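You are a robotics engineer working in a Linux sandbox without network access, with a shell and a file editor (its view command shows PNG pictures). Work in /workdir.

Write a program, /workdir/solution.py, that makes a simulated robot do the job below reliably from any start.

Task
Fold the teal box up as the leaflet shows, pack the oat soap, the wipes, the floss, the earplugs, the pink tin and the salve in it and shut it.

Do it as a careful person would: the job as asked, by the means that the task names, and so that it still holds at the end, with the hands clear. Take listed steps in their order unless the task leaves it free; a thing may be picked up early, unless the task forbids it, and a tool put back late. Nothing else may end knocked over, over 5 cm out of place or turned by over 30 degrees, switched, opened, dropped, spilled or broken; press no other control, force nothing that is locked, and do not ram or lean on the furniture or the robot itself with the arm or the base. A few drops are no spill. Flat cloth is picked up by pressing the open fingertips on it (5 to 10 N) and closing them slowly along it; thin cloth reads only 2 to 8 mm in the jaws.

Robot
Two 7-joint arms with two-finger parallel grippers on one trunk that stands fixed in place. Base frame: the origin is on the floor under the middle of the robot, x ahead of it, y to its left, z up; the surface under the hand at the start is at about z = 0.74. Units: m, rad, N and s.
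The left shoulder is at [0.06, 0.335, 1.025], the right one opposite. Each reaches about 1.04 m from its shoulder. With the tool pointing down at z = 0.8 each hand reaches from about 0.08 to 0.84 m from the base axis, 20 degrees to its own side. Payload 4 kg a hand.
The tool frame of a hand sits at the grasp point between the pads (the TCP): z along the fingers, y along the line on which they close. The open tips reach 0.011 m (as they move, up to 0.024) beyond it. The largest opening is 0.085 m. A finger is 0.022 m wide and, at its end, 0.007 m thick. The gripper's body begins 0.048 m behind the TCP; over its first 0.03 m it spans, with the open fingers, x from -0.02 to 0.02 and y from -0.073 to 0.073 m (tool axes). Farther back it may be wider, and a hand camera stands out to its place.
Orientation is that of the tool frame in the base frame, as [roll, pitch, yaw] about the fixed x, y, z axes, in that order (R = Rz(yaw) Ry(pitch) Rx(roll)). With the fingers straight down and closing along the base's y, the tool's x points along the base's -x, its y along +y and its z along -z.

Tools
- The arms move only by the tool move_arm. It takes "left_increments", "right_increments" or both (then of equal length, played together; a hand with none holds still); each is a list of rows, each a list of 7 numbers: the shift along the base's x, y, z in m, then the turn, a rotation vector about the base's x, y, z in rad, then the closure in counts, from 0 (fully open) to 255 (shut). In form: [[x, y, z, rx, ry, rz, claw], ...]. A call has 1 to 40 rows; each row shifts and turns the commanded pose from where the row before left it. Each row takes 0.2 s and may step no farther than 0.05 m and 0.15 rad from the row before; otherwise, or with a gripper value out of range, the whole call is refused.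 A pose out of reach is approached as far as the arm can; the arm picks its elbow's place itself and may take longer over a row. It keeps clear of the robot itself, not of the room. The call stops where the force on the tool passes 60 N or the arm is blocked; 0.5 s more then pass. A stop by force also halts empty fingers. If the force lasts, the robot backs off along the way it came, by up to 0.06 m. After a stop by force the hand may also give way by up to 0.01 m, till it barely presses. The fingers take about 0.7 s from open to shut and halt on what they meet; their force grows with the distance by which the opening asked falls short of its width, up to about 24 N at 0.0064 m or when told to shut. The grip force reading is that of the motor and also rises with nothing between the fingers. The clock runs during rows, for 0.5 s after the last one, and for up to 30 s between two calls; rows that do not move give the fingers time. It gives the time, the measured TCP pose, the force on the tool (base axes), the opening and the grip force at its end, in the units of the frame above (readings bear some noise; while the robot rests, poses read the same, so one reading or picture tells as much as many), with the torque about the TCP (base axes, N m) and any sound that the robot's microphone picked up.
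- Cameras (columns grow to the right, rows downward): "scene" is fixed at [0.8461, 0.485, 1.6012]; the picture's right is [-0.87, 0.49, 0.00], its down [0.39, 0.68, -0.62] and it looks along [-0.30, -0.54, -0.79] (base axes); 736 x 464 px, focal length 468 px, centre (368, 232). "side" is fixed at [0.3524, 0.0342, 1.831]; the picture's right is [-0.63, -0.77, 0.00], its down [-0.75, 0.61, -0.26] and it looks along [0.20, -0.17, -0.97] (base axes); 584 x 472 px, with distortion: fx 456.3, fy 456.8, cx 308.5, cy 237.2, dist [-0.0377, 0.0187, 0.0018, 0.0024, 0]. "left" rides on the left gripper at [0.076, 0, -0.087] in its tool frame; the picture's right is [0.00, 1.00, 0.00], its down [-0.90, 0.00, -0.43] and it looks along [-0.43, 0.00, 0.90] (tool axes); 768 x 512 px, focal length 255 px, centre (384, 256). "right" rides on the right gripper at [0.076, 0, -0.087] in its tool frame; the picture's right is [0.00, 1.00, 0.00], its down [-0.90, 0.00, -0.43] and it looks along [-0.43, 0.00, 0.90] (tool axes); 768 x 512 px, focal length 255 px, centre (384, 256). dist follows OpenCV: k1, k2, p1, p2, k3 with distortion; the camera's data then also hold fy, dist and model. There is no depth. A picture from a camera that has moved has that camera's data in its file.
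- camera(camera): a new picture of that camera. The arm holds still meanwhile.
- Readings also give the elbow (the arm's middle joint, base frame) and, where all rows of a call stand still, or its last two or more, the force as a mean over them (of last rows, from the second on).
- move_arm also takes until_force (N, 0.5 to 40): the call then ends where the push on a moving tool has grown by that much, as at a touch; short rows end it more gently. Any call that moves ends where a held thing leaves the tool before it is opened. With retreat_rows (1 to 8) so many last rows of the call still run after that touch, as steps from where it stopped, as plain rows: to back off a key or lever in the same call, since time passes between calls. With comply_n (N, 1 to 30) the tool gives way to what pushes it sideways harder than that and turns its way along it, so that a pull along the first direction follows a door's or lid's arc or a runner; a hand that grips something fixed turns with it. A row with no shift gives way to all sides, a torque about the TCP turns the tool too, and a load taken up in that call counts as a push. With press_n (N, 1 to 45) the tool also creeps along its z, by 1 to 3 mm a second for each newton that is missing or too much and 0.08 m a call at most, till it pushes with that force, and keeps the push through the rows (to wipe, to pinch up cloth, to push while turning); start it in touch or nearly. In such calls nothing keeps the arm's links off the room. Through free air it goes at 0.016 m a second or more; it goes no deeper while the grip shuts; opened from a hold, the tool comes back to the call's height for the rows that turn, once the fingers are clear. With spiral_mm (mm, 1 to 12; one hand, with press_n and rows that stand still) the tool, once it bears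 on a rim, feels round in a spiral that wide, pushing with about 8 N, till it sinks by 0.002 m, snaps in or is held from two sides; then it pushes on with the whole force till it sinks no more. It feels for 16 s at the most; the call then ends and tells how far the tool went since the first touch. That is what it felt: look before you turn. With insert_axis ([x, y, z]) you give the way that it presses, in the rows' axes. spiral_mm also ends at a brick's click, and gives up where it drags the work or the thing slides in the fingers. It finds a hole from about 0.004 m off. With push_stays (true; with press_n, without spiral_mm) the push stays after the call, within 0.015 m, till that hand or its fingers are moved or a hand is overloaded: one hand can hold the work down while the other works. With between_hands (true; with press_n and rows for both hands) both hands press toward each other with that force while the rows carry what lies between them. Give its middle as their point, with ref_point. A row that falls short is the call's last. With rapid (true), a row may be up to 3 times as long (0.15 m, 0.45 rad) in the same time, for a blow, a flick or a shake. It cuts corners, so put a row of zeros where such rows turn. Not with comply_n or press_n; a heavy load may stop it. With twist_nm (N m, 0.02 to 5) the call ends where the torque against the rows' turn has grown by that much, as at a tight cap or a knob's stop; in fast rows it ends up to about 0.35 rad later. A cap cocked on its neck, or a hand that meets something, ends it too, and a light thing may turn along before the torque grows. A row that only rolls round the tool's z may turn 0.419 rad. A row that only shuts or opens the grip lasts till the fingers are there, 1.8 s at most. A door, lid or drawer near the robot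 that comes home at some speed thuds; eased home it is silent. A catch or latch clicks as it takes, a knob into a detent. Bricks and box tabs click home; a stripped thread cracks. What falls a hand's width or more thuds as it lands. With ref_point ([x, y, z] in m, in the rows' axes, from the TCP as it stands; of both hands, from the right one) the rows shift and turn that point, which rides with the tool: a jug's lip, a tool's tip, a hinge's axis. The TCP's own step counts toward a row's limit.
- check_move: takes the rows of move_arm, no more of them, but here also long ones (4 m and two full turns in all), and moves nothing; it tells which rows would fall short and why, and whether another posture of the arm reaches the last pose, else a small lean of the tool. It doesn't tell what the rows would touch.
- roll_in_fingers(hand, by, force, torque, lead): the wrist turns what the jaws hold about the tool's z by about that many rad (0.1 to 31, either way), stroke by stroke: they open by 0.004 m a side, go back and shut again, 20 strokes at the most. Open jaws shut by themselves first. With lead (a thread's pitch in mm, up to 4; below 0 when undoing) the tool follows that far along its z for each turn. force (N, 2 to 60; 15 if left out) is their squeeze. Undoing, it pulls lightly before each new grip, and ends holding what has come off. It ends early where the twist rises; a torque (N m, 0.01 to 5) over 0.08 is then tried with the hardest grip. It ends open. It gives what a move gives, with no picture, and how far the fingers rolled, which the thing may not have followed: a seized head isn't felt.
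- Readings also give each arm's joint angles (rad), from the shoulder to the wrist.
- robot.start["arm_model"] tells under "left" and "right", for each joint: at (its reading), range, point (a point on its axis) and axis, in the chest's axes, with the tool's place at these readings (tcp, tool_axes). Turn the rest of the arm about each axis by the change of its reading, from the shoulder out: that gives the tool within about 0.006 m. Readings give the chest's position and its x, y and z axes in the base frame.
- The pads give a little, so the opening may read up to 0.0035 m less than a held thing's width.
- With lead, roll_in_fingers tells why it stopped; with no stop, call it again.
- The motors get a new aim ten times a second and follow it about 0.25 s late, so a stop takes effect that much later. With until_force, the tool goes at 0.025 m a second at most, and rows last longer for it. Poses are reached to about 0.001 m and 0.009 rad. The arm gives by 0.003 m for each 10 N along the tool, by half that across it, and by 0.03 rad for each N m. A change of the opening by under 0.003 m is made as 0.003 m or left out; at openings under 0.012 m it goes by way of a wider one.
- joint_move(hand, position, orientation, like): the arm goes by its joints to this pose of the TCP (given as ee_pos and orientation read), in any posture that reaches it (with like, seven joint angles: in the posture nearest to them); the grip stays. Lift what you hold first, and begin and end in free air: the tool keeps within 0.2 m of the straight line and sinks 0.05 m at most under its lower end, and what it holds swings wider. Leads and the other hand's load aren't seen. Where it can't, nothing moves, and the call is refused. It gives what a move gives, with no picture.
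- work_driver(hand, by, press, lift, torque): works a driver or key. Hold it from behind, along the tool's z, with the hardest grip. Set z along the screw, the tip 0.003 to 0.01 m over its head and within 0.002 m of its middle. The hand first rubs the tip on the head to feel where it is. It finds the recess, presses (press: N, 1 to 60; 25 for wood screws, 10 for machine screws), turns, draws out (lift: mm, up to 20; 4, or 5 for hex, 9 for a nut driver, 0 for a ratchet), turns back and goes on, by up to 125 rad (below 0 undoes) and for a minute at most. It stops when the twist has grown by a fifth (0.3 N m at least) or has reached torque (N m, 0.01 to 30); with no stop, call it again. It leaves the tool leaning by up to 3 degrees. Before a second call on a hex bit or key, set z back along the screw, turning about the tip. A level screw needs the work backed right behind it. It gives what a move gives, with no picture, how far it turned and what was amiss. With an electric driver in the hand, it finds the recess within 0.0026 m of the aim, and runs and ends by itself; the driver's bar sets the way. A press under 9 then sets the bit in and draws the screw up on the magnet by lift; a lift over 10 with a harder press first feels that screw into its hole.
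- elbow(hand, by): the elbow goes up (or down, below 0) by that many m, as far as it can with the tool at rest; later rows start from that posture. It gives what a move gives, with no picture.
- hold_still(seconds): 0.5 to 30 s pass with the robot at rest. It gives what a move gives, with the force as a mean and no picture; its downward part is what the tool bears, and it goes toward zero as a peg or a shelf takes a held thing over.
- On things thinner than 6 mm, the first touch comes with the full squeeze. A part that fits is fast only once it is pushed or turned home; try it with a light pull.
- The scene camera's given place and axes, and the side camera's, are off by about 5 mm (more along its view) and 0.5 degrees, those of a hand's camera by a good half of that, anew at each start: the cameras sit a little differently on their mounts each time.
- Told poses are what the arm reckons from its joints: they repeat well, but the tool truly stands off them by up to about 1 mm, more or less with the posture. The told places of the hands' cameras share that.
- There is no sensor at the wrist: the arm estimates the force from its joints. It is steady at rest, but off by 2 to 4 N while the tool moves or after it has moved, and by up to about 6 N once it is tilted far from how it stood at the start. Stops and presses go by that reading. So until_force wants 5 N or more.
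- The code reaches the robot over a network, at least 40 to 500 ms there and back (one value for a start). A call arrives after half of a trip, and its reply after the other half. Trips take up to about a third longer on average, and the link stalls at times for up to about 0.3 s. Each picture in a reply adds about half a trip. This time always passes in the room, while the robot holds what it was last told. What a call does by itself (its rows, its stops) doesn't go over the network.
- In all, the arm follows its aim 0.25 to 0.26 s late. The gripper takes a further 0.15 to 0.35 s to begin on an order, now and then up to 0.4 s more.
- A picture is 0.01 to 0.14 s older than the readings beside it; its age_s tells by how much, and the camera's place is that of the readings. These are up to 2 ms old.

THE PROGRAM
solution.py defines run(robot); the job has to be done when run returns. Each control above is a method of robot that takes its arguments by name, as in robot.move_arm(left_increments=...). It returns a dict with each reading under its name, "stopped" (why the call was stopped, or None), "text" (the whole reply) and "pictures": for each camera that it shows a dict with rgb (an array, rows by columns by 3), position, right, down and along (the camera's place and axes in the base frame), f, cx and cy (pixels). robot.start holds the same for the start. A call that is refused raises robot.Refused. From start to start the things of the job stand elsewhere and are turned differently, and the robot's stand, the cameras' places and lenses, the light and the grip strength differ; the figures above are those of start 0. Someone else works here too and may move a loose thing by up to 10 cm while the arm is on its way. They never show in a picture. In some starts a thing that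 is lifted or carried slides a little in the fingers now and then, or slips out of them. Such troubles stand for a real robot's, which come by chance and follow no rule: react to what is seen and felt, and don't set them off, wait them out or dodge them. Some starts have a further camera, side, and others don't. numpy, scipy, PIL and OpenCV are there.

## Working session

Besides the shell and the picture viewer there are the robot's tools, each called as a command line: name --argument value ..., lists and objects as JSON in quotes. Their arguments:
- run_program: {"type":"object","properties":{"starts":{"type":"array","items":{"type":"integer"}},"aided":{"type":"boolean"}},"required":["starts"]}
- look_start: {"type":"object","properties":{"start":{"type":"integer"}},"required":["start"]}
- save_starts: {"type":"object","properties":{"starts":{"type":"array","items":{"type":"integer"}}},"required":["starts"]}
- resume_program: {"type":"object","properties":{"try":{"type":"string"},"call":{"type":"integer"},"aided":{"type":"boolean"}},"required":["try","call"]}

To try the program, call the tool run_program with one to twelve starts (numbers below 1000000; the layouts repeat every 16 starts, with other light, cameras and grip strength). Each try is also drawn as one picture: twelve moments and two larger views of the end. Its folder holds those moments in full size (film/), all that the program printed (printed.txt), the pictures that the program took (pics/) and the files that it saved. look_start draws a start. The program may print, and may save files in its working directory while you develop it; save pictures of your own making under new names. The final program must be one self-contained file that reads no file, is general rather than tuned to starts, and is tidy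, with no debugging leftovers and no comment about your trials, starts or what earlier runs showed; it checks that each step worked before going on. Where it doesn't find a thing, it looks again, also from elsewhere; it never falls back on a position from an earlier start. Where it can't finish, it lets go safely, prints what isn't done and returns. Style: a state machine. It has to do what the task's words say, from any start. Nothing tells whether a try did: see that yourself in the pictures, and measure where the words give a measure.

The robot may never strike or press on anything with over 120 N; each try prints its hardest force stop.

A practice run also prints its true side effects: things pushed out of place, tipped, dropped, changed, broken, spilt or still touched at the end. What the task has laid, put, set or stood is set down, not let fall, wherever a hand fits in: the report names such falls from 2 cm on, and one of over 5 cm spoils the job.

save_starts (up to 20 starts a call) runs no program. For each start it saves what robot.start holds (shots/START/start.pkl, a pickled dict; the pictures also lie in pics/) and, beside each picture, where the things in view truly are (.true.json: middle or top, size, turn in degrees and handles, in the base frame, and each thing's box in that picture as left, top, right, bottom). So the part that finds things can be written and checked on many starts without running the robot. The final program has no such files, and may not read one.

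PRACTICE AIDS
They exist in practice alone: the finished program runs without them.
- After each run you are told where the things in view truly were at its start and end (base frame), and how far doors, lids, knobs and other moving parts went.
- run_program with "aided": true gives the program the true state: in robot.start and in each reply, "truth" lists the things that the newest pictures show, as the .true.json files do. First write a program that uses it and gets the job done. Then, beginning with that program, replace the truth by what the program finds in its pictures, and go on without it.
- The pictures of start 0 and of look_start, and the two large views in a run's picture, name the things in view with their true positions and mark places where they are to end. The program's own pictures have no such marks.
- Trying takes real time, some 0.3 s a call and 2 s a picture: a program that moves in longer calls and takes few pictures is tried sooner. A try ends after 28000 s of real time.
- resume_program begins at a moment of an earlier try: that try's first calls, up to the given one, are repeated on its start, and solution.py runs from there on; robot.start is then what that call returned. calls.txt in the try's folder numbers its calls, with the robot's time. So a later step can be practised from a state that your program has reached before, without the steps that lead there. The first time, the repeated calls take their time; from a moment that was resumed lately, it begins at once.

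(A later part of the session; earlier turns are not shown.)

```bash
cd /workdir && cat src/d_vision.py src/e_world.py
```

```text
# ---------------------------------------------------------------- vision

CLEAR_ROWS = 270
MOUNT_SPREAD = np.array([0.003] * 3 + [0.006] * 3)


class View:
    """A hand camera's picture. mount holds the shift and the turn by which that camera sits off its told place."""

    def __init__(self, picture, mount):
        self.mount = mount
        self.told_place = np.array(picture["position"])
        self.told_axes = np.array([picture[name] for name in ("right", "down", "along")]).T
        self.focal, self.centre = picture["f"], np.array([picture["cx"], picture["cy"]]) - 0.5
        rgb = cv2.GaussianBlur(picture["rgb"].astype(np.float32), (0, 0), 0.7)
        red, green, blue = np.log(rgb + 8).transpose(2, 0, 1)
        tint = np.dstack([(red + green + blue) / 3, red - green, blue - green])
        pale = tint[:CLEAR_ROWS].reshape(-1, 3)
        pale = pale[np.argsort(np.hypot(pale[:, 1] - 0.05, pale[:, 2] + 0.2) - 0.3 * pale[:, 0])[:len(pale) // 5]]
        self.tint = tint - np.median(pale, axis=0)  # brightness, redness and blueness against the table's
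        self.greenness = rgb[..., 1] - rgb[..., 0] * np.exp(-np.median(pale[:, 1]))
        self.teal = (np.hypot(self.tint[..., 1] - TEAL[1], self.tint[..., 2] - TEAL[2]) < 0.3).astype(np.float32)

    def camera(self, mount=None):
        mount = self.mount if mount is None else mount
        return self.told_place + self.told_axes @ mount[:3], self.told_axes @ Rotation.from_rotvec(mount[3:]).as_matrix()

    def pixels(self, points):
        place, axes = self.camera()
        seen = (points - place) @ axes
        return self.centre + self.focal * seen[..., :2] / np.maximum(seen[..., 2:], 1e-3)

    def bare_table(self, seeds):
        """1 on the smooth, table-coloured areas that hold many of the seed points, else 0."""
        slope = np.gradient(cv2.GaussianBlur(self.tint, (0, 0), 1.0) * (1, 2, 2), axis=(0, 1))
        slope, plain = np.linalg.norm(slope, axis=(0, 3)), np.hypot(self.tint[..., 1], self.tint[..., 2]) < 0.12
        smooth = plain & (slope < max(0.016, 2.5 * np.median(slope[:CLEAR_ROWS][plain[:CLEAR_ROWS]])))
        smooth = cv2.morphologyEx(smooth.astype(np.uint8), cv2.MORPH_OPEN, np.ones((5, 5)))
        areas = cv2.connectedComponents(smooth, connectivity=4)[1].astype(np.float32)
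        met = self.sample(areas, seeds[None])
        names, counts = np.unique(met[met > 0], return_counts=True)
        return np.isin(areas, names[counts > 0.15 * counts.sum()]).astype(np.float32)

    def points(self, pixels, height, mount=None):
        """Where the rays of these pixels meet a level plane."""
        place, axes = self.camera(mount)
        rays = np.column_stack([(pixels - self.centre) / self.focal, np.ones(len(pixels))]) @ axes.T
        return place + rays * (height - place[2]) / rays[:, 2:]

    def sample(self, image, points):
        """An image's values at a grid of points; NaN where they are out of view or behind the open gripper."""
        pixels = self.pixels(points).astype(np.float32)
        column, row = pixels[..., 0], pixels[..., 1]
        values = cv2.remap(image, column, row, cv2.INTER_LINEAR, borderMode=cv2.BORDER_REPLICATE)
        aside = np.abs(column - self.centre[0])
        values[(row < 1) | (aside > self.centre[0] - 1) | (row > np.where(aside < 80, 400, CLEAR_ROWS + 15))] = np.nan
        return values


def grid(centre, half, step, height):
    """Points of a level rectangle round a centre; x grows along its rows' first index, y along the second."""
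    counts = np.ceil(np.broadcast_to(half, 2) / step).astype(int)
    x, y = np.meshgrid(*[c + step * np.arange(-n, n + 1) for c, n in zip(centre[:2], counts)], indexing="ij")
    return np.dstack([x, y, np.full_like(x, height)])


def turned(points, degrees):
    return np.asarray(points)[..., :2] @ np.array([[cos(degrees), sin(degrees)], [-sin(degrees), cos(degrees)]])


def best_place(points, margin, yaws, probes):
    """Slides a template over a grid. probes(yaw) lists its (map, offset) pairs, whose values are summed.

    Gives the best sum, its place and its yaw.
    """
    step = points[1, 0, 0] - points[0, 0, 0]
    border = int(np.ceil(margin / step))
    rows, columns = np.array(points.shape[:2]) - 2 * border
    best = (-np.inf, None, None)
    for yaw in yaws:
        total = np.zeros((rows, columns), np.float32)
        for image, offset in probes(yaw):
            row, column = border + np.round(offset / step).astype(int)
            total += image[row:row + rows, column:column + columns]
        row, column = np.unravel_index(total.argmax(), total.shape)
        if total[row, column] > best[0]:
            best = (float(total[row, column]), points[row + border, column + border], yaw)
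    return best


class Edges:
    """Level edges of the card, alike on both its halves, as points with outward normals."""

    def __init__(self, lines, height):
        points, normals = [], []
        for line in np.array([pair for line in lines for pair in zip(line, line[1:])]):
            length, way = np.linalg.norm(line[1] - line[0]), unit(line[1] - line[0])
            for along in np.arange(0.004, length - 0.003, 0.005):
                points.append(line[0] + along * way)
                normals.append((way[1], -way[0]))
        self.points = np.vstack([points, np.multiply(points, (-1, 1))])
        self.normals = np.vstack([normals, np.multiply(normals, (-1, 1))])
        self.height = TABLE_Z + height

    def search(self, views, centre, span, yaws):
        """The rough pose (x, y, yaw) at which these edges part teal from other colours best."""
        margin = np.linalg.norm(self.points, axis=1).max() + 0.01
        points = grid(centre, margin + np.asarray(span), 0.005, self.height)
        seen = np.array([view.sample(view.teal, points) - 0.5 for view in views])
        inside = cv2.blur(np.nansum(seen, axis=0) / np.maximum(np.isfinite(seen).sum(axis=0), 1), (3, 3))
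        inside = inside.astype(np.float32)
        sides = ((inside, self.points - 0.008 * self.normals), (-inside, self.points + 0.008 * self.normals))
        _, place, yaw = best_place(points, margin, yaws, lambda yaw: [
            (image, offset) for image, offsets in sides for offset in turned(offsets[::2], yaw)])
        return np.array([place[0], place[1], yaw])

    def trace(self, view, pose, reach):
        """Finds these edges in a view, within reach of where the pose puts them: their indices and pixels."""
        steps = np.linspace(-1.5 * reach, 1.5 * reach, 61)
        places, normals = pose[:2] + turned(self.points, pose[2]), turned(self.normals, pose[2])
        across = places[:, None] + normals[:, None] * steps[:, None]
        across = np.dstack([across, np.full(across.shape[:2], self.height)])
        greenness, teal = view.sample(view.greenness, across), view.sample(view.teal, across)
        found, offsets = [], []
        for index in np.flatnonzero(np.isfinite(greenness).all(axis=1)):
            fall = -np.gradient(greenness[index])
            peak = 10 + np.argmax(fall[10:-10])
            if teal[index, :peak - 5].mean() > 0.5 > teal[index, peak + 6:].mean():
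                weights = np.clip(fall - fall[peak] / 3, 0, None) * (np.abs(np.arange(61) - peak) <= 10)
                found.append(index)
                offsets.append(weights @ steps / weights.sum())
        found = np.array(found, int)
        hits = places[found] + normals[found] * np.array(offsets)[:, None]
        return found, view.pixels(np.column_stack([hits, np.full(len(hits), self.height)]))

    def misses(self, view, found, pixels, pose, mount=None):
        hits = view.points(pixels, self.height, mount)[:, :2]
        return np.sum((turned(hits - pose[:2], -pose[2]) - self.points[found]) * self.normals[found], axis=1)

    def fit(self, views, pose, mounts=()):
        """Refines a pose, and with it the given camera mounts. Gives the pose and the share of the edges seen there."""
        def mount_of(view, values):
            return next((values[3 + 6 * i:9 + 6 * i] for i, mount in enumerate(mounts) if mount is view.mount), None)

        for reach in (0.014, 0.007, 0.005):
            traces = [self.trace(view, pose, reach) for view in views]

            def residuals(values):
                misses = np.concatenate([self.misses(view, *trace, values[:3], mount_of(view, values))
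                                         for view, trace in zip(views, traces)]) / (reach / 6)
                return np.concatenate([0.3 * np.sign(misses) * np.sqrt(np.log1p(misses ** 2)),
                                       (values[:3] - pose) * (10, 10, 0.03),
                                       (values[3:].reshape(-1, 6) / MOUNT_SPREAD).ravel()])

            values = least_squares(residuals, np.concatenate([pose, *mounts]), x_scale="jac").x
            pose = values[:3]
            for mount, fitted in zip(mounts, values[3:].reshape(-1, 6)):
                mount[:] = fitted
        agreeing = {index for view, (found, pixels) in zip(views, traces)
                    for index in found[np.abs(self.misses(view, found, pixels, pose)) < 0.0025]}
        return pose, len(agreeing) / len(self.points)


def flat_edges(parts):
    return Edges([OUTLINE[part] for part in parts], CARD)


@dataclass(frozen=True)
class Sighting:
    """Where a thing lies: its middle, the way of its length, its length, width and height, and how sure that is."""
    place: np.ndarray
    yaw: float
    size: tuple
    score: float


def own_colour(tint, thing):
    """1 where a thing's colours are the nearest known ones, -1 for those of another thing, else 0."""
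    palette = [(colour, 0) for colour in OTHER_COLOURS]
    palette += [(colour, 1 if other is thing else -1) for other in THINGS for colour in other.colours]
    distances = [np.sum(((tint - colour) * (0.3, 1, 1)) ** 2, axis=2) for colour, _ in palette]
    return np.float32([value for _, value in palette])[np.argmin(np.nan_to_num(distances), axis=0)]


def fit_thing(view, thing, size, near, floor):
    """Fits the outline of a thing's top, and that of its foot where it shows, to the sharp edges near a place."""
    camera = view.camera()[0]
    foot = (camera - near)[:2] * size[2] / (camera[2] - floor)
    margin = np.hypot(*size[:2]) / 2 + np.linalg.norm(foot)
    points = grid(near, margin + 0.022, 0.001, floor + size[2])
    tint = view.sample(view.tint, points)
    colour = own_colour(tint, thing)
    slope_x, slope_y = np.nan_to_num(np.gradient(tint * (1, 2, 2), axis=(0, 1))) * np.linalg.norm(camera - near) / 0.2
    support = {}
    for angle in range(0, 180, 5):
        across, along = (np.linalg.norm(slope_x * cos(a) + slope_y * sin(a), axis=2) for a in (angle, angle + 90))
        support[angle] = np.tanh(np.clip(across - 1.5 * along, 0, None) / 0.06).astype(np.float32)

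    disc = thing.round and size[0] == size[1]
    if disc:
        normals = np.arange(0, 360, 10)
        outline = size[0] / 2 * np.column_stack([cos(normals), sin(normals)])
    else:
        normals = np.repeat((0, 90, 180, 270), 9)
        outline = np.vstack([turned([(1, t) for t in np.linspace(-0.88, 0.88, 9)], a) for a in (0, 90, 180, 270)])
        outline *= np.divide(size[:2], 2)

    def probes(yaw):
        for point, normal in zip(turned(outline, yaw), normals + yaw):
            edge = support[int(round(normal / 5)) * 5 % 180]
            shows = foot @ (cos(normal), sin(normal)) > 0.002
            yield from [(edge / 2, point), (edge / 2, point + foot)] if shows else [(edge, point)]
            yield from [(colour / 4, 0.8 * point), (colour / 4, 0.4 * point)]

    score, place, yaw = best_place(points, margin, [0] if disc else np.arange(0, 180, 3), probes)
    return Sighting(place - UP * size[2] / 2, yaw, size, score / len(outline))


def sight_thing(view, thing, near, span, floor=TABLE_Z, allowed=None, sizes=None):
    """The best sighting of a thing within span of a place, or None. allowed tells where it may lie."""
    points = grid(near, np.add(span, 0.02), 0.002, floor + thing.size[2])
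    colour = own_colour(view.sample(view.tint, points), thing)
    response = cv2.blur(colour, (19, 19)) - 1.5 * cv2.blur(np.maximum(colour, 0), (49, 49))
    if allowed:
        response *= allowed(points)
    places = [np.array([near[0], near[1], floor + thing.size[2]])]
    for _ in range(3):
        row, column = np.unravel_index(response.argmax(), response.shape)
        if response[row, column] > 0.04:
            places.append(points[row, column])
        cv2.circle(response, (int(column), int(row)), 20, 0, -1)
    best = max((fit_thing(view, thing, size, place, floor) for place in places for size in sizes or [thing.size]),
               key=lambda sighting: sighting.score)
    return best if best.score > thing.least_score else None

# ---------------------------------------------------------------- what is known of the table and the box

ROOM = Frame(np.array([0.0, 0.0, TABLE_Z]), 180.0, 1)
LOOKING_HEIGHT = 0.22


def side_of_robot(hand):
    return 1 if hand == "left" else -1


def frame_of(pose):
    """The Frame of a box at this pose (x, y, yaw): x toward the robot, y toward the lid."""
    mirror = 1 if cos(pose[2]) < 0 else -1
    return Frame(np.array([pose[0], pose[1], TABLE_Z]), pose[2] + (0 if mirror > 0 else 180), mirror)


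class Table:
    """The table's bare part, its near edge, and how far back it is free of tall things like the leaflet."""
    STEP = 0.005

    def __init__(self, views, pose):
        self.points = grid((0.6, 0.0), (0.45, 0.75), self.STEP, TABLE_Z)
        self.x, self.y = self.points[:, 0, 0], self.points[0, :, 1]
        outline = flat_edges(OUTLINE)
        seeds = pose[:2] + turned(outline.points + 0.025 * outline.normals, pose[2])
        seeds = np.column_stack([seeds, np.full(len(seeds), TABLE_Z)])[seeds[:, 0] > pose[0] - 0.03]
        self.bare = np.any([view.sample(view.bare_table(seeds), self.points) > 0.5 for view in views], axis=0)
        self.near = np.percentile(self.x[self.bare.argmax(axis=0)][self.bare.any(axis=0)], 30)
        x, y = frame_of(pose).from_base(self.points).transpose(2, 0, 1)[:2]
        self.bare |= (np.abs(x) < 0.16) & (y > -0.205) & (y < 0.33) & (self.points[..., 0] > self.near)
        self.far = self.far_edge(self.bare, 15)

    def far_edge(self, bare, speck):
        """For each y, the x at which the big things behind the bare part begin; what is under speck cells is left out."""
        blocked = ~bare & (self.points[..., 0] > self.near + 0.15)
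        blocked = cv2.morphologyEx(blocked.astype(np.uint8), cv2.MORPH_OPEN, np.ones((speck, speck)))
        areas = cv2.connectedComponents(blocked)[1]
        behind = np.isin(areas, areas[-1][areas[-1] > 0])
        return minimum_filter1d(np.where(behind.any(axis=0), self.x[behind.argmax(axis=0)], self.x[-1]), 7)

    def take_off(self, sightings):
        """Counts the table under the things as bare."""
        for sighting in sightings:
            self.bare |= ((np.linalg.norm(self.points - sighting.place, axis=2) < 0.055)
                          & (self.points[..., 0] > self.near))
        self.far = self.far_edge(self.bare, 4)

    def depth_at(self, y):
        return np.interp(y, self.y, self.far)

    def holds(self, points):
        """Whether these points lie over the bare table or over small things on it."""
        top = cv2.morphologyEx(self.bare.astype(np.uint8), cv2.MORPH_CLOSE, np.ones((17, 17)))
        cells = np.round((points[..., :2] - self.points[0, 0, :2]) / self.STEP).astype(int)
        return top[np.clip(cells[..., 0], 0, len(self.x) - 1), np.clip(cells[..., 1], 0, len(self.y) - 1)]

    def roomy_places(self):
        """Places with bare table all round."""
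        closed = cv2.morphologyEx(self.bare.astype(np.uint8), cv2.MORPH_CLOSE, np.ones((3, 3)))
        return self.points[cv2.distanceTransform(closed, cv2.DIST_L2, 5) * self.STEP > 0.07]


class Box:
    """Keeps track of the box. One hand works on the side of its front wall, the other on the side of its lid."""

    def __init__(self, arms, pose):
        self.arms, self.pose = arms, pose
        self.front, self.back = HANDS[::self.frame.mirror]
        self.standing = False

    @property
    def frame(self):
        return frame_of(self.pose)

    def side_of(self, hand):
        return -1 if hand == self.front else 1

    def other(self, hand):
        return self.back if hand == self.front else self.front

    def grip(self, hand):
        return self.arms.grip(hand, self.frame)

    def force(self, hand):
        return self.arms.force(hand) @ self.frame.axes

    def move(self, paths, **options):
        self.arms.go(self.frame, paths, **options)

    def go(self, hand, *path, **options):
        self.move({hand: list(path)}, **options)

    def over(self, hand, grip, height=0.10):
        """The path that rises from where the hand is and ends above a grip."""
        here = self.grip(hand).pushing()
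        return [here, here.but(z=max(here.z, height)), grip.pushing().but(z=max(grip.z, height))]

    def lookout(self, hand):
        """A hand's place at its own end of the box, from which it sees the blank's whole width."""
        return Grip(0.046, 0.02 + self.side_of(hand) * 0.2, LOOKING_HEIGHT + 0.02, gap=MAX_GAP)

    def stand_by(self, *hands):
        self.move({hand: self.over(hand, self.lookout(hand), LOOKING_HEIGHT) for hand in hands})

    def track(self, edges, views, least):
        """Updates the pose from views of some edges. True if the box lay about where it was thought to."""
        pose, share = edges.fit(views, self.pose)
        if share < least:
            rough = edges.search(views, self.pose, 0.13, self.pose[2] + np.arange(-45, 46, 3))
            pose, share = edges.fit(views, rough)
        if share < least / 2:
            raise Lost("the box is not to be seen")
        shift, self.pose = np.linalg.norm((pose - self.pose) * (1, 1, 0.003)), pose
        return shift < 0.02 and share >= least

    def locate(self, parts):
        """Finds the box by the outline of parts that lie flat, with both hands at their lookouts."""
        for _ in range(3):
            self.stand_by(*HANDS)
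            views = {hand: self.arms.view(hand) for hand in HANDS}
            if self.track(flat_edges(parts), list(views.values()), 0.6):
                return views
        raise Lost("the box does not show clearly")

    def locate_walls(self, hand):
        """Finds the box by the tops of its walls, with one hand above it. Gives that hand's view."""
        above = Grip(0.046, 0, LOOKING_HEIGHT, gap=MAX_GAP)
        for _ in range(3):
            self.go(hand, *self.over(hand, above, LOOKING_HEIGHT))
            view = self.arms.view(hand)
            if self.track(Edges(WALL_TOPS, RIM_Z - 0.001), [view], 0.6):
                return view
        raise Lost("the box's walls do not show clearly")

    def covered(self, view, x, y, half=0.004):
        """Whether teal card hides a good part of the table round this point of the flat blank."""
        points = self.frame.to_base(grid((x, y), half, 0.002, CARD))
        return np.nansum(view.sample(view.teal, points)) > 0.22 * points[..., 0].size
```

```bash
cd /workdir && cat src/f_fold.py
```

```text
# ---------------------------------------------------------------- folding

HOLDING_FORCE = 38
LID_PARTS = ("wings", "lid flap")


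@dataclass(frozen=True)
class Crease:
    """A point of a crease, the direction in which its flap lies when flat, and the flap's length."""
    x: float
    y: float
    out_x: int
    out_y: int
    length: float

    def finger(self, out, up):
        """The shut fingers, with their narrow side this far out from the crease and their tips this far up."""
        out += FINGER_HALF_WIDTH
        return Grip(self.x + self.out_x * out, self.y + self.out_y * out, up, 180 if self.out_x else 270)

    def way(self, angle):
        """The direction from the crease to the flap's edge."""
        return np.array([self.out_x * cos(angle), self.out_y * cos(angle), sin(angle)])

    def on_edge(self, angle, squeeze, lift):
        grip = self.finger(self.length * cos(angle), self.length * sin(angle))
        return grip.pushing(*(lift * self.way(angle + 90) - squeeze * self.way(angle)))

    def behind(self, angle, radius):
        """The fingertips against the flap's outer face."""
        return self.finger(radius * cos(angle) + CARD / 2 * sin(angle), radius * sin(angle) + CARD / 2 * (1 - cos(angle)))


def on_inner_wall(wall, rim, inner, along, off):
    """y and z of a point off the inner wall's outer face, given the angles of the three creases that carry it."""
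    lengths = np.array([WALL_HEIGHT, RIM_WIDTH, along, off])
    angles = np.cumsum([wall, rim, inner, -90])
    return np.array([FRONT_Y - lengths @ cos(angles), CARD / 2 + lengths @ sin(angles)])


def on_lid(wall, lid, along):
    """y and z of a point on the lid's outer face, given the angles of the two creases that carry it."""
    lengths = np.array([WALL_HEIGHT, along, CARD / 2])
    angles = np.cumsum([wall, lid, -90])
    return np.array([BACK_Y + lengths @ cos(angles), CARD / 2 + lengths @ sin(angles)])


def on_flap(wall, lid, flap, along):
    """y and z of a point on the lid flap's outer face, given the angles of the three creases that carry it."""
    lengths = np.array([WALL_HEIGHT, FLAP_Y - LID_Y, along, CARD / 2])
    angles = np.cumsum([wall, lid, flap, -90])
    return np.array([BACK_Y + lengths @ cos(angles), CARD / 2 + lengths @ sin(angles)])


def corner_at(y, z, lean):
    """The shut fingers, leaning along y, with the upper corner of their tips at this place."""
    return Grip(0, y + np.sign(lean) * FINGER_HALF_WIDTH * cos(lean),
                max(z - 2 * FINGER_HALF_WIDTH * abs(sin(lean)), 0.002), 270, lean_y=lean)


def outer_finger_at(y, z, lean, gap):
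    """The jaws open along y and leaning toward the front, with the tip of the finger on the lid's side here."""
    return Grip(0, y - gap / 2 * cos(lean), z - gap / 2 * sin(lean) - (gap / 2 + FINGER_THICKNESS) * abs(sin(lean)),
                lean_y=-lean, gap=gap)


class Folder(Box):
    """Folds the blank up and shuts the box. Creases spring back, so each flap is bent well past where it is to stay."""

    def hold(self, hand, y, spin=180, lean=30):
        """Presses the card on the table at its middle line, leaning away from the other hand."""
        grip = Grip(0, y, CARD, spin, lean_y=self.side_of(hand) * lean)
        self.go(hand, *self.over(hand, grip), grip.moved(z=0.003))
        self.go(hand, grip, grip.pushing(z=-HOLDING_FORCE))
        if self.force(hand)[2] < HOLDING_FORCE / 2:
            raise Trouble("the holding hand does not bear on the card")

    def look_again(self, hand, parts):
        """Makes sure, from a hand's lookout, that the box did not move while the other hand came to hold it."""
        view = self.arms.view(hand)
        pose, share = flat_edges(parts).fit([view], self.pose)
        if share < 0.2 or np.linalg.norm((pose - self.pose) * (1, 1, 0.003)) > 0.006:
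            raise Trouble("the box has moved")
        return view

    def slide(self, goal, parts):
        """Slides the card over the table, with one hand pressing on its floor and the other on its lid."""
        touching = {self.front: Grip(0, -0.03, CARD), self.back: Grip(0, 0.2, CARD)}
        pressing = {hand: [grip.pushing(z=-12)] for hand, grip in touching.items()}
        for hand, grip in touching.items():
            self.go(hand, *self.over(hand, grip), grip.moved(z=0.004))
            if hand == self.front:
                self.look_again(self.back, parts)
        self.move(pressing)
        for self.pose in np.linspace(self.pose, goal, 5)[1:]:
            self.move(pressing, step=0.012)
        self.move({hand: [grip, grip.moved(z=0.01)] for hand, grip in touching.items()})

    def fold_pair(self, hand, view, fold, x, y, half=0.004):
        """Folds a flap on each half of the blank, till no card is to be seen round (x, y) and (-x, y)."""
        for _ in range(3):
            left_to_do = [sign for sign in (1, -1) if self.covered(view, sign * x, y, half)]
            if not left_to_do:
                return
            for sign in left_to_do:
                fold(hand, sign)
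            self.stand_by(hand)
            view = self.arms.view(hand)
        raise Trouble("a flap does not stay up")

    def raise_flap(self, hand, crease, angle, first_squeeze=16):
        """Lifts a flat flap by pressing on its cut edge and carrying that round the crease. True if it was felt."""
        holder = self.other(hand)
        holding = self.grip(holder)
        for extra in (0, 3, 6):
            squeeze = 16 + extra
            bracing = holding.pushing(crease.out_x * squeeze / 2, crease.out_y * squeeze / 2, -HOLDING_FORCE)
            beside = crease.finger(crease.length + 0.007, 0)
            self.go(hand, *self.over(hand, beside), beside.moved(z=0.008), beside.pushing(z=-5))
            start = [crease.on_edge(0, 0, -4), crease.on_edge(0, first_squeeze + extra, -3),
                     crease.on_edge(5, first_squeeze + extra, 3)]
            arc = [crease.on_edge(a, squeeze, 3) for a in (10, 15, 20, 26, 33, 40)]
            self.move({hand: start + arc, holder: [holding, bracing]})
            carried = self.force(hand) @ crease.way(40) > 6
            if carried:
                self.go(hand, *[crease.on_edge(a, squeeze - 3, 3) for a in np.linspace(48, angle, int(angle / 12))])
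            off = crease.finger((crease.length + 0.008) * cos(angle), (crease.length + 0.008) * sin(angle))
            self.move({hand: [off, crease.finger(crease.length + 0.015, off.z + 0.005)], holder: [holding]})
            if carried:
                return True
        return False

    def fold_over(self, hand, crease, angle, force):
        """Raises a flap, gets under it, presses it over to an angle and lets it spring back."""
        self.raise_flap(hand, crease, 65)
        length, radius = crease.length, crease.length - 0.012
        under = [crease.behind(a, length).moved(z=-0.012) for a in (28, 35, 45, 55, 65, 75, 90)]
        across = [crease.behind(a, radius).pushing(*3 * crease.way(a + 90)) for a in (100, 115, 130)]
        self.go(hand, crease.finger(length + 0.012, 0.008), *under, *across)
        self.go(hand, crease.behind(angle, radius).pushing(*force * crease.way(angle + 90)), step=0.005)
        back = [crease.behind(a, radius + 0.004) for a in np.arange(angle - 18, 60, -20)]
        self.go(hand, *back, crease.finger(0.035, 0.035))

    def fold_side(self, hand, sign):
        self.fold_over(hand, Crease(sign * SIDE_X, -0.04, sign, 0, WALL_HEIGHT), 155, 23)

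    def fold_wing(self, hand, sign):
        self.fold_over(hand, Crease(sign * WING_X, 0.235, sign, 0, WING_LENGTH), 176, 6)

    def fold_ear(self, hand, x_sign):
        """Sweeps an ear round its crease with the fingertips, low down so that the side wall keeps its slope."""
        y_sign = self.side_of(hand)

        def sweep(turn):
            x = SIDE_X + 0.006 - 0.044 * sin(turn) + (FINGER_HALF_WIDTH + CARD / 2) * cos(turn)
            y = EAR_Y + 0.044 * cos(turn) + (FINGER_THICKNESS + CARD / 2) * sin(turn)
            return Grip(x_sign * x, y_sign * y, 0.022, lean_y=y_sign * 25)

        outside = sweep(0).but(x=x_sign * 0.155, y=y_sign * 0.11)
        self.go(hand, *self.over(hand, outside), outside, outside)
        self.go(hand, *[sweep(turn) for turn in np.linspace(0, 176, 14)])
        self.go(hand, *[sweep(turn) for turn in np.linspace(176, 55, 5)], sweep(55).but(z=0.10))

    def held_view(self, hand, y, parts):
        """Finds the box, has the other hand hold it at y, and gives this hand's view of it."""
        self.locate(parts)
        self.hold(self.other(hand), y)
        return self.look_again(hand, parts)

    def fold_sides(self):
        view = self.held_view(self.front, 0.02, ("front wall", *LID_PARTS))
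        self.fold_pair(self.front, view, self.fold_side, 0.14, 0.0)

    def fold_ears(self):
        for hand in (self.back, self.front):
            view = self.held_view(hand, -0.02 * self.side_of(hand), ("front wall", *LID_PARTS))
            self.fold_pair(hand, view, self.fold_ear, 0.12, 0.1 * self.side_of(hand), (0.018, 0.01))

    def raise_front_wall(self):
        """Sets the creases of the inner wall and of the front wall, which then stand half open."""
        hand = self.front
        crease = Crease(0, FRONT_Y - WALL_HEIGHT - RIM_WIDTH, 0, -1, INNER_HEIGHT)
        if not self.raise_flap(hand, crease, 100, first_squeeze=9):
            raise Trouble("the inner wall slips off the fingers")

        def holding(wall, along=0.032, gap=0.0):
            inner = np.interp(wall, (0, 86), (44, 15))
            y, z = on_inner_wall(wall, 3, inner, along, 0)
            lean = wall + 3 + inner - 90
            return Grip(0, y, z - (gap / 2 + FINGER_THICKNESS) * abs(sin(lean)), lean_y=lean, gap=gap)

        outside = holding(0, 0.075, 0.026)
        self.go(hand, *self.over(hand, outside), outside, holding(0, gap=0.026))
        self.go(hand, holding(0))
        if self.arms.opening(hand) < CARD / 3:
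            raise Trouble("the inner wall is not in the jaws")
        self.go(hand, *[holding(wall) for wall in (*np.linspace(0, 86, 13), 75, 64, 53, 42)])
        self.go(hand, holding(42, gap=0.03))
        self.go(hand, holding(42, 0.07, 0.03))

    def stand_sides_upright(self):
        """Pushes both sides up, then levers them upright by pressing on the back ears, and keeps them so."""
        for sign in (1, -1):
            crease = Crease(sign * SIDE_X, -0.04, sign, 0, WALL_HEIGHT)
            outside = crease.finger(0.03, 0.035)
            self.go(self.front, *self.over(self.front, outside, 0.11), outside, crease.finger(0, 0.035))
            self.go(self.front, outside, step=0.005)
        self.go(self.front, *self.over(self.front, Grip(0, -0.16, 0.11), 0.11))
        above = Grip(0, 0.078, 0.062, 270, gap=MAX_GAP)
        self.go(self.back, *self.over(self.back, above), above)
        for gap, z, force in ((MAX_GAP, 0.055, 0), (0.078, 0.05, 0), (0.07, 0.0455, 0), (0.07, 0.0455, 13)):
            self.go(self.back, above.but(gap=gap, z=z, push_z=-force), step=0.003)

    def roll_inner_wall(self):
        """Carries the inner wall over the ears with one finger, the other going down outside the front wall."""
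        def carrying(wall, rim, inner, gap, lean):
            y, z = on_inner_wall(wall, rim, inner, 0.034, 0.0035)
            grip = outer_finger_at(y - 0.002 * cos(lean), z - 0.002 * sin(lean), lean, gap)
            return grip.but(x=-0.025, lean_x=-8)

        rising = ((45, 3, 42, 0, 25), (60, 6, 50, 0, 15), (75, 9, 60, 0, 5), (85, 12, 68, 0.02, 0), (88, 15, 80, 0.04, 0))
        rolling = ((88, 20, 92, 0.045, 0), (88, 30, 100, 0.042, 0), (90, 30, 115, 0.036, 0))
        outside = carrying(*rising[0]).moved(y=-0.025)
        self.go(self.front, outside, outside)
        self.go(self.front, *[carrying(*stage) for stage in rising], step=0.01)
        self.go(self.front, *[carrying(*stage) for stage in rolling], step=0.005)
        self.go(self.front, Grip(-0.025, -0.066, 0.016, lean_x=-8, gap=0.028), step=0.005)

    def lock_inner_wall(self):
        """Pinches the doubled wall and draws it down while the other hand presses its rim, till the tabs click."""
        front, back = self.front, self.back
        pinch = Grip(-0.025, -0.0715, 0.013, lean_x=-8)
        drawn = pinch.but(y=RIM_Y, z=0.011)
        rim = Grip(0.06, RIM_Y, RIM_Z, 270, lean_x=15)
        clicks = self.arms.clicks
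        self.go(front, pinch, pinch, pinch, step=0.005)
        self.go(front, drawn.pushing(z=-18), drawn.pushing(z=-18), step=0.002)
        self.go(back, *self.over(back, rim.but(y=0.0), 0.085), rim.but(z=0.085), rim.but(z=0.068))
        self.go(back, rim.but(z=0.058, push_z=-8), step=0.003)
        for _ in range(3):
            self.go(back, rim.pushing(z=-25), rim.pushing(z=-45), step=0.003)
            self.go(front, drawn.pushing(z=-35), step=0.002)
            self.go(front, drawn)
            self.go(front, drawn.but(gap=0.03), drawn.but(gap=0.03))
            if self.arms.clicks > clicks:
                break
            self.go(back, rim.pushing(z=-30), step=0.003)
            self.go(front, pinch.but(gap=0.03), pinch, pinch, pinch)
        self.go(front, drawn.but(gap=0.03))
        self.go(back, rim.moved(z=0.004), rim.but(z=0.10))
        self.go(front, drawn.but(gap=0.03, z=0.10))

    def fold_front_wall(self):
        view = self.held_view(self.front, 0.02, LID_PARTS)
        if self.covered(view, 0, -0.183):
            self.raise_front_wall()
        self.stand_sides_upright()
        self.roll_inner_wall()
        self.lock_inner_wall()
        if self.covered(self.locate(LID_PARTS)[self.front], 0, -0.09):
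            raise Trouble("the front wall's tabs do not hold")

    def fold_lid_flaps(self):
        try:
            view = self.held_view(self.back, 0.18, LID_PARTS)
        except Lost:
            self.locate_walls(self.front)
            self.hold(self.front, 0.18)
            view = self.arms.view(self.back)
        self.fold_pair(self.back, view, self.fold_wing, 0.124, 0.215)
        if not self.raise_flap(self.back, Crease(0, FLAP_Y, 0, 1, FLAP_LENGTH), 100):
            raise Trouble("the lid's flap slips off the fingers")

    def raise_back_wall(self):
        """Sets the back wall's crease by pushing on the lid's flap. The lid then leans back, off the table."""
        def pushing(wall):
            return corner_at(*on_flap(wall, min(wall / 2, 11), 56, 0.018), np.interp(wall, (20, 70), (30, 15)))

        self.stand_by(self.back)
        self.locate_walls(self.front)
        self.hold(self.front, 0.01, spin=270, lean=20)
        outside = pushing(0).moved(y=0.03)
        self.go(self.back, *self.over(self.back, outside, LOOKING_HEIGHT), outside.moved(z=0.03), outside)
        self.go(self.back, *[pushing(wall) for wall in (0, 3, 6, 10, 15, 20, 26, 33, 40, 48, 56, 64, 72, 80, 86, 92)])
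        self.go(self.back, *[pushing(wall) for wall in (75, 60, 45, 35)], pushing(35).moved(y=0.04))
        self.stand_by(*HANDS)
        self.standing = True
        if not self.covered(self.locate_walls(self.front), 0, 0.385):
            raise Trouble("the back wall does not stay up")

    def lower_lid(self):
        """Pushes the back wall up and the lid nearly down, while the front hand holds the box by its rim."""
        def pushing(wall, lid):
            along = np.interp(wall + lid, (45, 105, 140, 155), (0.072, 0.080, 0.081, 0.078))
            return corner_at(*on_lid(wall, lid, along), np.interp(wall + lid, (45, 105), (58, 38)))

        rim = corner_at(RIM_Y - 0.005 + 0.006 * cos(40), RIM_Z + 0.006 * sin(40), -40)
        self.go(self.front, *self.over(self.front, rim.moved(y=-0.005)), rim.moved(y=-0.005, z=0.006))
        self.go(self.front, rim, rim.pushing(0, 7, -24), step=0.004)
        outside = pushing(38, 5).moved(y=0.02, z=-0.01)
        self.go(self.back, *self.over(self.back, outside.moved(y=0.11), LOOKING_HEIGHT),
                outside.moved(y=0.11, z=0.05), outside.moved(y=0.08), outside)
        self.go(self.back, *[pushing(*a) for a in ((38, 5), (48, 8), (58, 11), (68, 13), (78, 15), (88, 17))])
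        self.go(self.back, *[pushing(90, lid) for lid in (24, 31, 38, 45, 52, 59, 65)])
        self.go(self.front, rim, rim.moved(y=-0.004), rim.moved(y=-0.01), step=0.002)

    def tuck_flap(self):
        """Bends the lid's flap between the open jaws, tucks it in behind the front wall and presses the lid home."""
        front, back = self.front, self.back

        def astride(lid, flap):
            on_top, outside = on_lid(90, lid, FLAP_Y - LID_Y - 0.024), on_flap(90, lid, flap, 0.024)
            lean = np.degrees(np.arctan2(*(on_top - outside)[::-1]))
            return outer_finger_at(*on_top, lean, np.linalg.norm(on_top - outside))

        def on_top(lid, lean):
            return outer_finger_at(*on_lid(90, lid, FLAP_Y - LID_Y - 0.024), lean, 0.03)

        first = astride(65, 51)
        self.go(front, self.grip(front).moved(y=-0.04, z=0.02), Grip(0, -0.14, 0.13, lean_y=-15, gap=first.gap),
                first.moved(z=0.025), first)
        self.go(front, astride(67, 53), step=0.01)
        stop, pushing = corner_at(BACK_Y + CARD / 2, 0.046, 15), self.grip(back)
        self.go(back, pushing.moved(y=0.01, z=0.015), pushing.but(y=0.11, z=0.09), stop.moved(y=0.025, z=0.02),
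                stop.moved(y=0.02), stop)
        bending = ((66, 64), (65, 75), (64, 86), (64, 96), (64, 105), (65, 112))
        self.move({front: [astride(*a) for a in bending], back: [stop.pushing(y=-n) for n in (1, 2, 3, 4)]}, step=0.01)
        self.go(front, astride(69, 112), astride(74, 110), astride(79, 102), step=0.005)
        self.move({front: [on_top(79, 20), on_top(80, 8), on_top(82, -3)], back: [stop]}, step=0.005)
        shut = on_top(90, -3)
        self.go(front, shut, shut.pushing(z=-8), step=0.004)
        if self.arms.lag(front)[2] > 0.005:
            raise Trouble("the lid does not go home")
        self.move({front: [shut, shut.but(z=0.12)], back: [stop.moved(y=0.02), stop.moved(y=0.03, z=0.1)]})

    def shut(self):
        self.stand_by(self.back)
        self.locate_walls(self.front)
        self.lower_lid()
        self.tuck_flap()
        self.stand_by(*HANDS)
        if any(self.covered(self.arms.view(hand), 0, -0.165 * self.side_of(hand)) for hand in HANDS):
            raise Trouble("the lid does not stay shut")
```

```bash
cd /workdir && cat src/g_pack.py src/h_job.py
```

```text
# ---------------------------------------------------------------- moving the things

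CARRYING_HEIGHT = 0.028
TIP_OVERLAP = 0.012


def hand_hull(gap):
    """Points on the outside of a hand and its camera, in tool axes."""
    ends = [((0.011, gap / 2 + 0.007, tip_reach(gap)), (0.02, gap / 2 + 0.033, -0.03)),
            ((-0.011, gap / 2 + 0.007, tip_reach(gap)), (-0.02, gap / 2 + 0.033, -0.03)),
            ((0.02, 0.073, -0.05), (-0.02, 0.073, -0.05)), ((0.088, 0.022, -0.08), (0.097, 0.022, -0.11)),
            ((-0.058, 0.015, -0.08), (-0.058, 0.015, -0.13)), ((0.07, 0.045, -0.14), (-0.04, 0.04, -0.16))]
    half = np.vstack([np.linspace(first, last, 4) for first, last in ends])
    return np.vstack([half, half * (1, -1, 1)])


@dataclass(frozen=True)
class Grasp:
    """A way to take a thing. fit_to_pack: the hand is upright and closes across the thing's width."""
    hand: str
    grip: Grip
    width: float
    fit_to_pack: bool


class Packer:
    """Finds the things, moves them out of the way and packs them."""

    def __init__(self, box, table, sightings):
        self.box, self.arms, self.table, self.sightings = box, box.arms, table, sightings
        self.packed, self.held = set(), None

    def hand_for(self, thing):
        return "left" if self.sightings[thing].place[1] > 0 else "right"

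    def local(self, place):
        return self.box.frame.from_base(place)

    def travel(self, hand, grip):
        """Goes there empty-handed, high over the box."""
        self.box.go(hand, *self.box.over(hand, grip, LOOKING_HEIGHT if self.box.standing else 0.10), grip)

    def obstacle_heights(self, points, but):
        """How high the leaflet, the box and the other things stand under these points."""
        heights = np.clip(2 * (points[:, 0] - self.table.depth_at(points[:, 1])), 0, None)
        for thing, sighting in self.sightings.items():
            if thing is not but:
                within = np.abs(turned(points - sighting.place, -sighting.yaw)) < np.divide(sighting.size[:2], 2) + 0.004
                heights = np.maximum(heights, within.all(axis=1) * (sighting.size[2] + 0.004))
        if self.box.standing:
            x, y, _ = self.local(points).T
            box = np.interp(y, (0.075, 0.2), (RIM_Z, 0.155)) * (np.abs(x) < 0.096) * (y > -0.082) * (y < 0.275)
            heights = np.maximum(heights, box)
        return heights

    def plan_grasp(self, thing, hand):
        """The plainest grasp that the arm reaches and that keeps the hand clear of everything else."""
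        sighting, frame = self.sightings[thing], self.box.frame
        x, y, _ = self.local(sighting.place)
        disc = thing.round and sighting.size == thing.size
        options = []
        for turn in range(0, 360, 15 if disc else 90):
            heading = (frame.yaw if disc else sighting.yaw) + turn
            spin = (side_of_robot(hand) * (heading - frame.yaw)) % 360
            along = np.array([cos(heading), sin(heading), 0]) @ frame.axes
            crosswise = not disc and turn % 180 != 0
            width = sighting.size[0 if crosswise else 1]
            for lean, shift in product((0, -10, 10, -20, 20, -30, 30), (0, -0.008, 0.008)):
                grip = Grip(x + shift * along[0], y + shift * along[1], max(sighting.size[2] - TIP_OVERLAP, 0.005), spin,
                            lean * along[0], lean * along[1], min(width + 0.024, MAX_GAP))
                if 70 <= spin <= 290 and all(within_reach(hand, frame, grip.moved(z=up)) for up in (0, 0.05)):
                    place, axes = tool_pose(hand, frame, grip)
                    hull = place + hand_hull(grip.gap) @ axes.T
                    clashes = np.sum(hull[:, 2] - TABLE_Z < self.obstacle_heights(hull, thing))
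                    cost = 100 * clashes + abs(lean) + 25 * crosswise + 2000 * abs(shift) + abs(spin - 180) / 50
                    options.append((cost, Grasp(hand, grip, width, not (lean or crosswise or shift))))
        if not options:
            raise Trouble(f"the {thing.name} is out of reach")
        return min(options, key=lambda option: option[0])[1]

    def look_for(self, thing, hand):
        """Looks where the thing was last seen: from straight above, then from higher up and from aside."""
        x, y, _ = self.local(self.sightings[thing].place)
        sizes = sorted({(*sorted(np.delete(thing.size, up))[::-1], thing.size[up]) for up in range(3)})
        for height, aside, span in ((0.13, 0.0, 0.12), (0.24, 0.06, 0.2), (0.26, -0.06, 0.3)):
            if self.box.standing and abs(x) < 0.25 and -0.05 < y < 0.38:
                height = max(height, LOOKING_HEIGHT)
            options = [Grip(x + 0.06 + height * sin(lean), y + aside, height, lean_x=lean, gap=MAX_GAP) for lean in (0, 15, 30)]
            self.travel(hand, next((g for g in options if within_reach(hand, self.box.frame, g)), options[-1]))
            sighting = sight_thing(self.arms.view(hand), thing, self.sightings[thing].place, span,
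                                   allowed=self.table.holds, sizes=sizes)
            if sighting:
                self.sightings[thing] = sighting
                return
        raise Missing(f"the {thing.name} is not to be seen")

    def pick(self, thing):
        """Takes the thing, after a last look from right above it. Gives the grasp."""
        for _ in range(3):
            hand = self.hand_for(thing)
            self.box.stand_by(self.box.other(hand))
            self.look_for(thing, hand)
            seen, grasp = self.sightings[thing], self.plan_grasp(thing, hand)
            hover = grasp.grip.but(z=seen.size[2] + 0.035, gap=MAX_GAP)
            self.box.go(hand, *self.box.over(hand, hover, 0.06), hover)
            again = sight_thing(self.arms.view(hand), thing, seen.place, 0.01, sizes=[seen.size])
            if again and np.linalg.norm(again.place - seen.place) < 0.007:
                break
        else:
            raise Trouble(f"the {thing.name} does not lie still")
        self.box.go(hand, grasp.grip.but(z=seen.size[2] + 0.008))
        self.box.go(hand, grasp.grip, until_force=12)
        self.box.go(hand, grasp.grip.but(gap=0))
        if abs(self.arms.opening(hand) - grasp.width) > 0.007:
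            raise Trouble(f"the {thing.name} is not in the jaws")
        self.held = thing, grasp, self.box.frame
        return grasp

    def carry(self, thing, grasp, path):
        """Carries the held thing. Wherever that ends, it is to be looked for under the hand."""
        try:
            self.box.go(grasp.hand, *[grip.but(gap=0) for grip in path], step=0.03)
        finally:
            place = self.arms.pose(grasp.hand)[0]
            self.sightings[thing] = replace(self.sightings[thing], place=np.array([*place[:2], self.sightings[thing].place[2]]))
        if self.arms.opening(grasp.hand) < grasp.width - 0.01:
            raise Trouble(f"the {thing.name} slipped out of the jaws")

    def set_down(self, grasp, grip):
        """Lowers the held thing till it is there or touches, and lets go of it."""
        hand = grasp.hand
        if not self.arms.move(self.box.frame, {hand: [grip.but(gap=0)]}, until_force=12):
            if self.box.grip(hand).z > grip.z + 0.027:
                raise Trouble("something is in the way of the thing in the hand")
            grip = self.box.grip(hand)
        opened = grip.but(gap=self.arms.opening(hand) + 0.008)
        self.box.go(hand, opened)
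        self.held = None
        self.box.go(hand, opened.but(z=0.075))

    def put_back(self):
        """Sets a thing that is still in a hand down where it was taken."""
        if self.held:
            thing, grasp, frame = self.held
            self.held = None
            if self.arms.opening(grasp.hand) > grasp.width - 0.01:
                here = self.box.grip(grasp.hand)
                x, y, _ = self.local(frame.to_base([grasp.grip.x, grasp.grip.y, 0]))
                goal = grasp.grip.but(x=x, y=y)
                self.carry(thing, grasp, self.way_to(thing, replace(grasp, grip=here.but(z=goal.z)), goal))
                self.set_down(grasp, goal)

    def way_to(self, thing, grasp, goal):
        """The straight way for a held thing, no higher than it and the hand need to clear what is below."""
        start, frame = grasp.grip, self.box.frame
        count = int(np.hypot(goal.x - start.x, goal.y - start.y) / 0.015) + 4
        path = [Grip(*values) for values in np.linspace(astuple(start), astuple(goal.but(z=start.z)), count)]
        underside = grid((0, 0), 0.036, 0.012, TABLE_Z).reshape(-1, 3)
        lifts = []
        for grip in path:
            place, axes = tool_pose(grasp.hand, frame, grip)
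            hull = np.vstack([place + hand_hull(grasp.width) @ axes.T, underside + place * (1, 1, 0)])
            lifts.append(np.max(self.obstacle_heights(hull, thing) - hull[:, 2] + TABLE_Z) + 0.012)
        lifts = np.maximum(maximum_filter1d(lifts, 3), CARRYING_HEIGHT)
        slope = 0.025 * np.abs(np.subtract.outer(range(count), range(count)))
        return [grip.moved(z=lift) for grip, lift in zip(path, np.max(lifts - slope, axis=1))]

    def park(self, thing, grasp, is_free):
        """Sets the held thing down at the nearest roomy place for which is_free holds."""
        here = self.sightings[thing].place
        places = self.table.roomy_places()
        fine = is_free(places) & (places[:, 0] < 0.70) & (places[:, 1] * side_of_robot(grasp.hand) > 0.12)
        fine &= self.table.depth_at(places[:, 1]) - places[:, 0] > 0.10
        for other, sighting in self.sightings.items():
            fine &= (np.linalg.norm(places - sighting.place, axis=1) > 0.095) | (other is thing)
        if not fine.any():
            self.set_down(grasp, grasp.grip)
            raise Trouble(f"there is no room for the {thing.name}")
        x, y, _ = self.local(places[fine][np.argmin(np.linalg.norm(places[fine] - here, axis=1))])
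        goal = grasp.grip.but(x=x, y=y)
        self.carry(thing, grasp, self.way_to(thing, grasp, goal))
        self.set_down(grasp, goal)

    def away_from_box(self, places):
        x, y, _ = self.local(places).T
        return (np.abs(x) > 0.2) | (y < -0.2) | (y > 0.36)

    def pack(self, thing):
        """Puts the thing in its place in the box, or first where it can be taken as that needs."""
        grasp = self.pick(thing)
        if not grasp.fit_to_pack:
            self.park(thing, grasp, self.away_from_box)
            return
        x, y = thing.slot
        slot = Grip(x, y, grasp.grip.z + CARD, lean_y=-5 * np.sign(y))
        self.carry(thing, grasp, self.way_to(thing, grasp, slot))
        self.set_down(grasp, slot)
        view = self.box.locate_walls(grasp.hand)
        self.packed |= {thing for thing in THINGS if self.shows_in_box(view, thing)}

    def shows_in_box(self, view, thing):
        sighting = sight_thing(view, thing, self.box.frame.to_base([*thing.slot, 0]), 0.08, floor=TABLE_Z + CARD)
        if sighting and (np.abs(self.local(sighting.place)[:2]) < (0.08, 0.06)).all():
            self.sightings[thing] = sighting
            return True
        return False

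# ---------------------------------------------------------------- the job

SURVEY = ((0.42, 0.24, 0.36, 0), (0.6, 0.24, 0.36, 15))


class Job:
    """The state machine. Each state does one step, checks it, and gives the state that comes next."""
    TRIES = 4

    def __init__(self, robot):
        self.robot, self.arms = robot, Arms(robot)
        self.box = self.table = self.packer = None

    def overview(self, stations):
        """Views of the whole table from both hands, at stations given as (x, y, height, lean)."""
        views = []
        for x, y, height, lean in stations:
            self.arms.go(ROOM, {hand: [Grip(-x, -y * side_of_robot(hand), height, lean_x=lean, gap=MAX_GAP)]
                                for hand in HANDS})
            views += [self.arms.view(hand) for hand in HANDS]
        return views

    def find_things(self, views, table, things):
        found = {}
        for stations in ((), ((0.5, 0.38, 0.3, 8),), ((0.48, 0.16, 0.3, 8), (0.62, 0.36, 0.26, 20))):
            views = self.overview(stations) or views
            for thing in set(things) - set(found):
                seen = [sight_thing(view, thing, (0.6, 0.0), (0.35, 0.7), allowed=table.holds) for view in views]
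                if any(seen):
                    found[thing] = max(filter(None, seen), key=lambda sighting: sighting.score)
            if len(found) == len(things):
                return found
        raise Trouble("not found: " + ", ".join(thing.name for thing in things if thing not in found))

    def get_ready(self):
        """turn the hands into their working posture"""
        for hand in HANDS:
            self.arms.unwind(hand, ROOM, Grip(-0.42, -0.24 * side_of_robot(hand), 0.36))
        return self.survey

    def survey(self):
        """find the blank, the table's edges and the things"""
        views = self.overview(SURVEY)
        outline = flat_edges(OUTLINE)
        pose, share = outline.fit(views, outline.search(views, (0.57, 0.0), (0.25, 0.4), range(0, 360, 3)))
        if share < 0.5:
            views += self.overview(((0.5, 0.15, 0.3, 8),))
            pose, share = outline.fit(views, outline.search(views, (0.57, 0.0), (0.25, 0.4), range(0, 360, 3)))
        if share < 0.5:
            raise Trouble("the blank is not to be seen")
        self.box, self.table = Folder(self.arms, pose), Table(views, pose)
        self.packer = Packer(self.box, self.table, self.find_things(views, self.table, THINGS))
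        self.table.take_off(self.packer.sightings.values())
        return self.make_room

    def working_pose(self):
        """Where the blank is best folded: across the table, between its near edge and the leaflet."""
        mirror = self.box.frame.mirror
        y = 0.08 * mirror
        depth = self.table.depth_at(y - mirror * np.linspace(-0.16, 0.32, 25)).min()
        x = max(min(max(0.52, self.table.near + 0.14), depth - 0.21), self.table.near + 0.11)
        yaw = self.box.pose[2]
        return np.array([x, y, 180 * np.round(yaw / 180)])

    def out_of_the_way(self, places, margin=0.045):
        """Whether things at these places are clear of the blank on its way to be folded, and of the hands there."""
        goal, outline = self.working_pose(), flat_edges(OUTLINE).points[::3]
        swept = np.vstack([pose[:2] + turned(outline, pose[2]) for pose in np.linspace(self.box.pose, goal, 12)])
        x, y, _ = frame_of(goal).from_base(places).T
        apart = np.minimum(np.maximum.reduce([np.abs(x) - 0.18, -0.135 - y, y - 0.26]),
                           np.maximum.reduce([np.abs(x) - 0.03, -0.265 - y, y - 0.385]))
        return np.minimum(cKDTree(swept).query(places[:, :2])[0], apart) > margin

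    def make_room(self):
        """move the things that are in the way"""
        for thing in THINGS:
            if not self.out_of_the_way(self.packer.sightings[thing].place[None])[0]:
                self.packer.park(thing, self.packer.pick(thing), lambda places: self.out_of_the_way(places, 0.06))
                return self.make_room
        return self.place_blank

    def place_blank(self):
        """slide the blank to where it is folded"""
        box = self.box
        box.locate(OUTLINE)
        goal = self.working_pose()
        if (np.abs(goal - box.pose) < (0.008, 0.02, 2.5)).all():
            return self.calibrate
        if not self.out_of_the_way(np.array([seen.place for seen in self.packer.sightings.values()]), 0.035).all():
            return self.make_room
        box.slide(goal, OUTLINE)
        return self.place_blank

    def calibrate(self):
        """work out from several views of the blank how the hands' cameras sit"""
        box, views = self.box, []
        for x, y, height, spin, lean in ((0.12, 0.2, 0.3, 180, 0), (-0.06, 0.2, 0.3, 180, 12), (0, 0.2, 0.24, 90, 0),
                                         (0, 0.13, 0.22, 270, 0)):
            box.move({hand: [Grip(x, 0.06 + box.side_of(hand) * y, height, spin, lean, gap=MAX_GAP)] for hand in HANDS})
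            views += [self.arms.view(hand) for hand in HANDS]
        box.pose, share = flat_edges(OUTLINE).fit(views, box.pose, list(self.arms.mounts.values()))
        if share < 0.8:
            raise Trouble("the views of the blank do not agree")
        return self.sides

    def sides(self):
        """fold the sides up"""
        self.box.fold_sides()
        return self.ears

    def ears(self):
        """turn the four ears in"""
        self.box.fold_ears()
        return self.front_wall

    def front_wall(self):
        """raise the front wall, roll it over the ears and lock its tabs"""
        self.box.fold_front_wall()
        return self.lid_flaps

    def lid_flaps(self):
        """fold the lid's wings and flap up"""
        self.box.fold_lid_flaps()
        return self.back_wall

    def back_wall(self):
        """raise the back wall"""
        self.box.raise_back_wall()
        return self.pack

    def pack(self):
        """pack the things"""
        for thing in THINGS:
            if thing not in self.packer.packed:
                try:
                    self.packer.pack(thing)
                except Missing:
                    self.packer.sightings.update(self.find_things(self.overview(SURVEY), self.table, [thing]))
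                return self.pack
        return self.shut

    def shut(self):
        """shut the lid"""
        self.box.shut()
        return None

    def let_go(self):
        """Takes the push off both hands, opens what is held and lifts them clear."""
        if self.packer:
            self.packer.put_back()
        frame = self.box.frame if self.box else ROOM
        for hand in HANDS:
            here = self.arms.grip(hand, frame).pushing()
            loose = here.but(gap=min(self.arms.opening(hand) + 0.01, MAX_GAP)) if here.gap < self.arms.opening(hand) - 0.004 else here
            self.arms.move(frame, {hand: [loose]})
            self.arms.move(frame, {hand: [loose.but(z=max(loose.z, LOOKING_HEIGHT))]})

    def run(self, state=None):
        state, failures, visits = state or self.get_ready, Counter(), Counter()
        while state:
            visits[state] += 1
            try:
                state = self.step(state)
            except (Trouble, self.robot.Refused) as trouble:
                print(f"While about to {state.__doc__}: {trouble}")
                self.let_go()
                failures[state] += 1
            if state and (failures[state] >= self.TRIES or visits[state] >= 24):
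                print(f"Not done: {state.__doc__}, and what comes after that.")
                return
        print("The box is folded, packed and shut.")

    def step(self, state):
        return state()


def run(robot):
    Job(robot).run()
```

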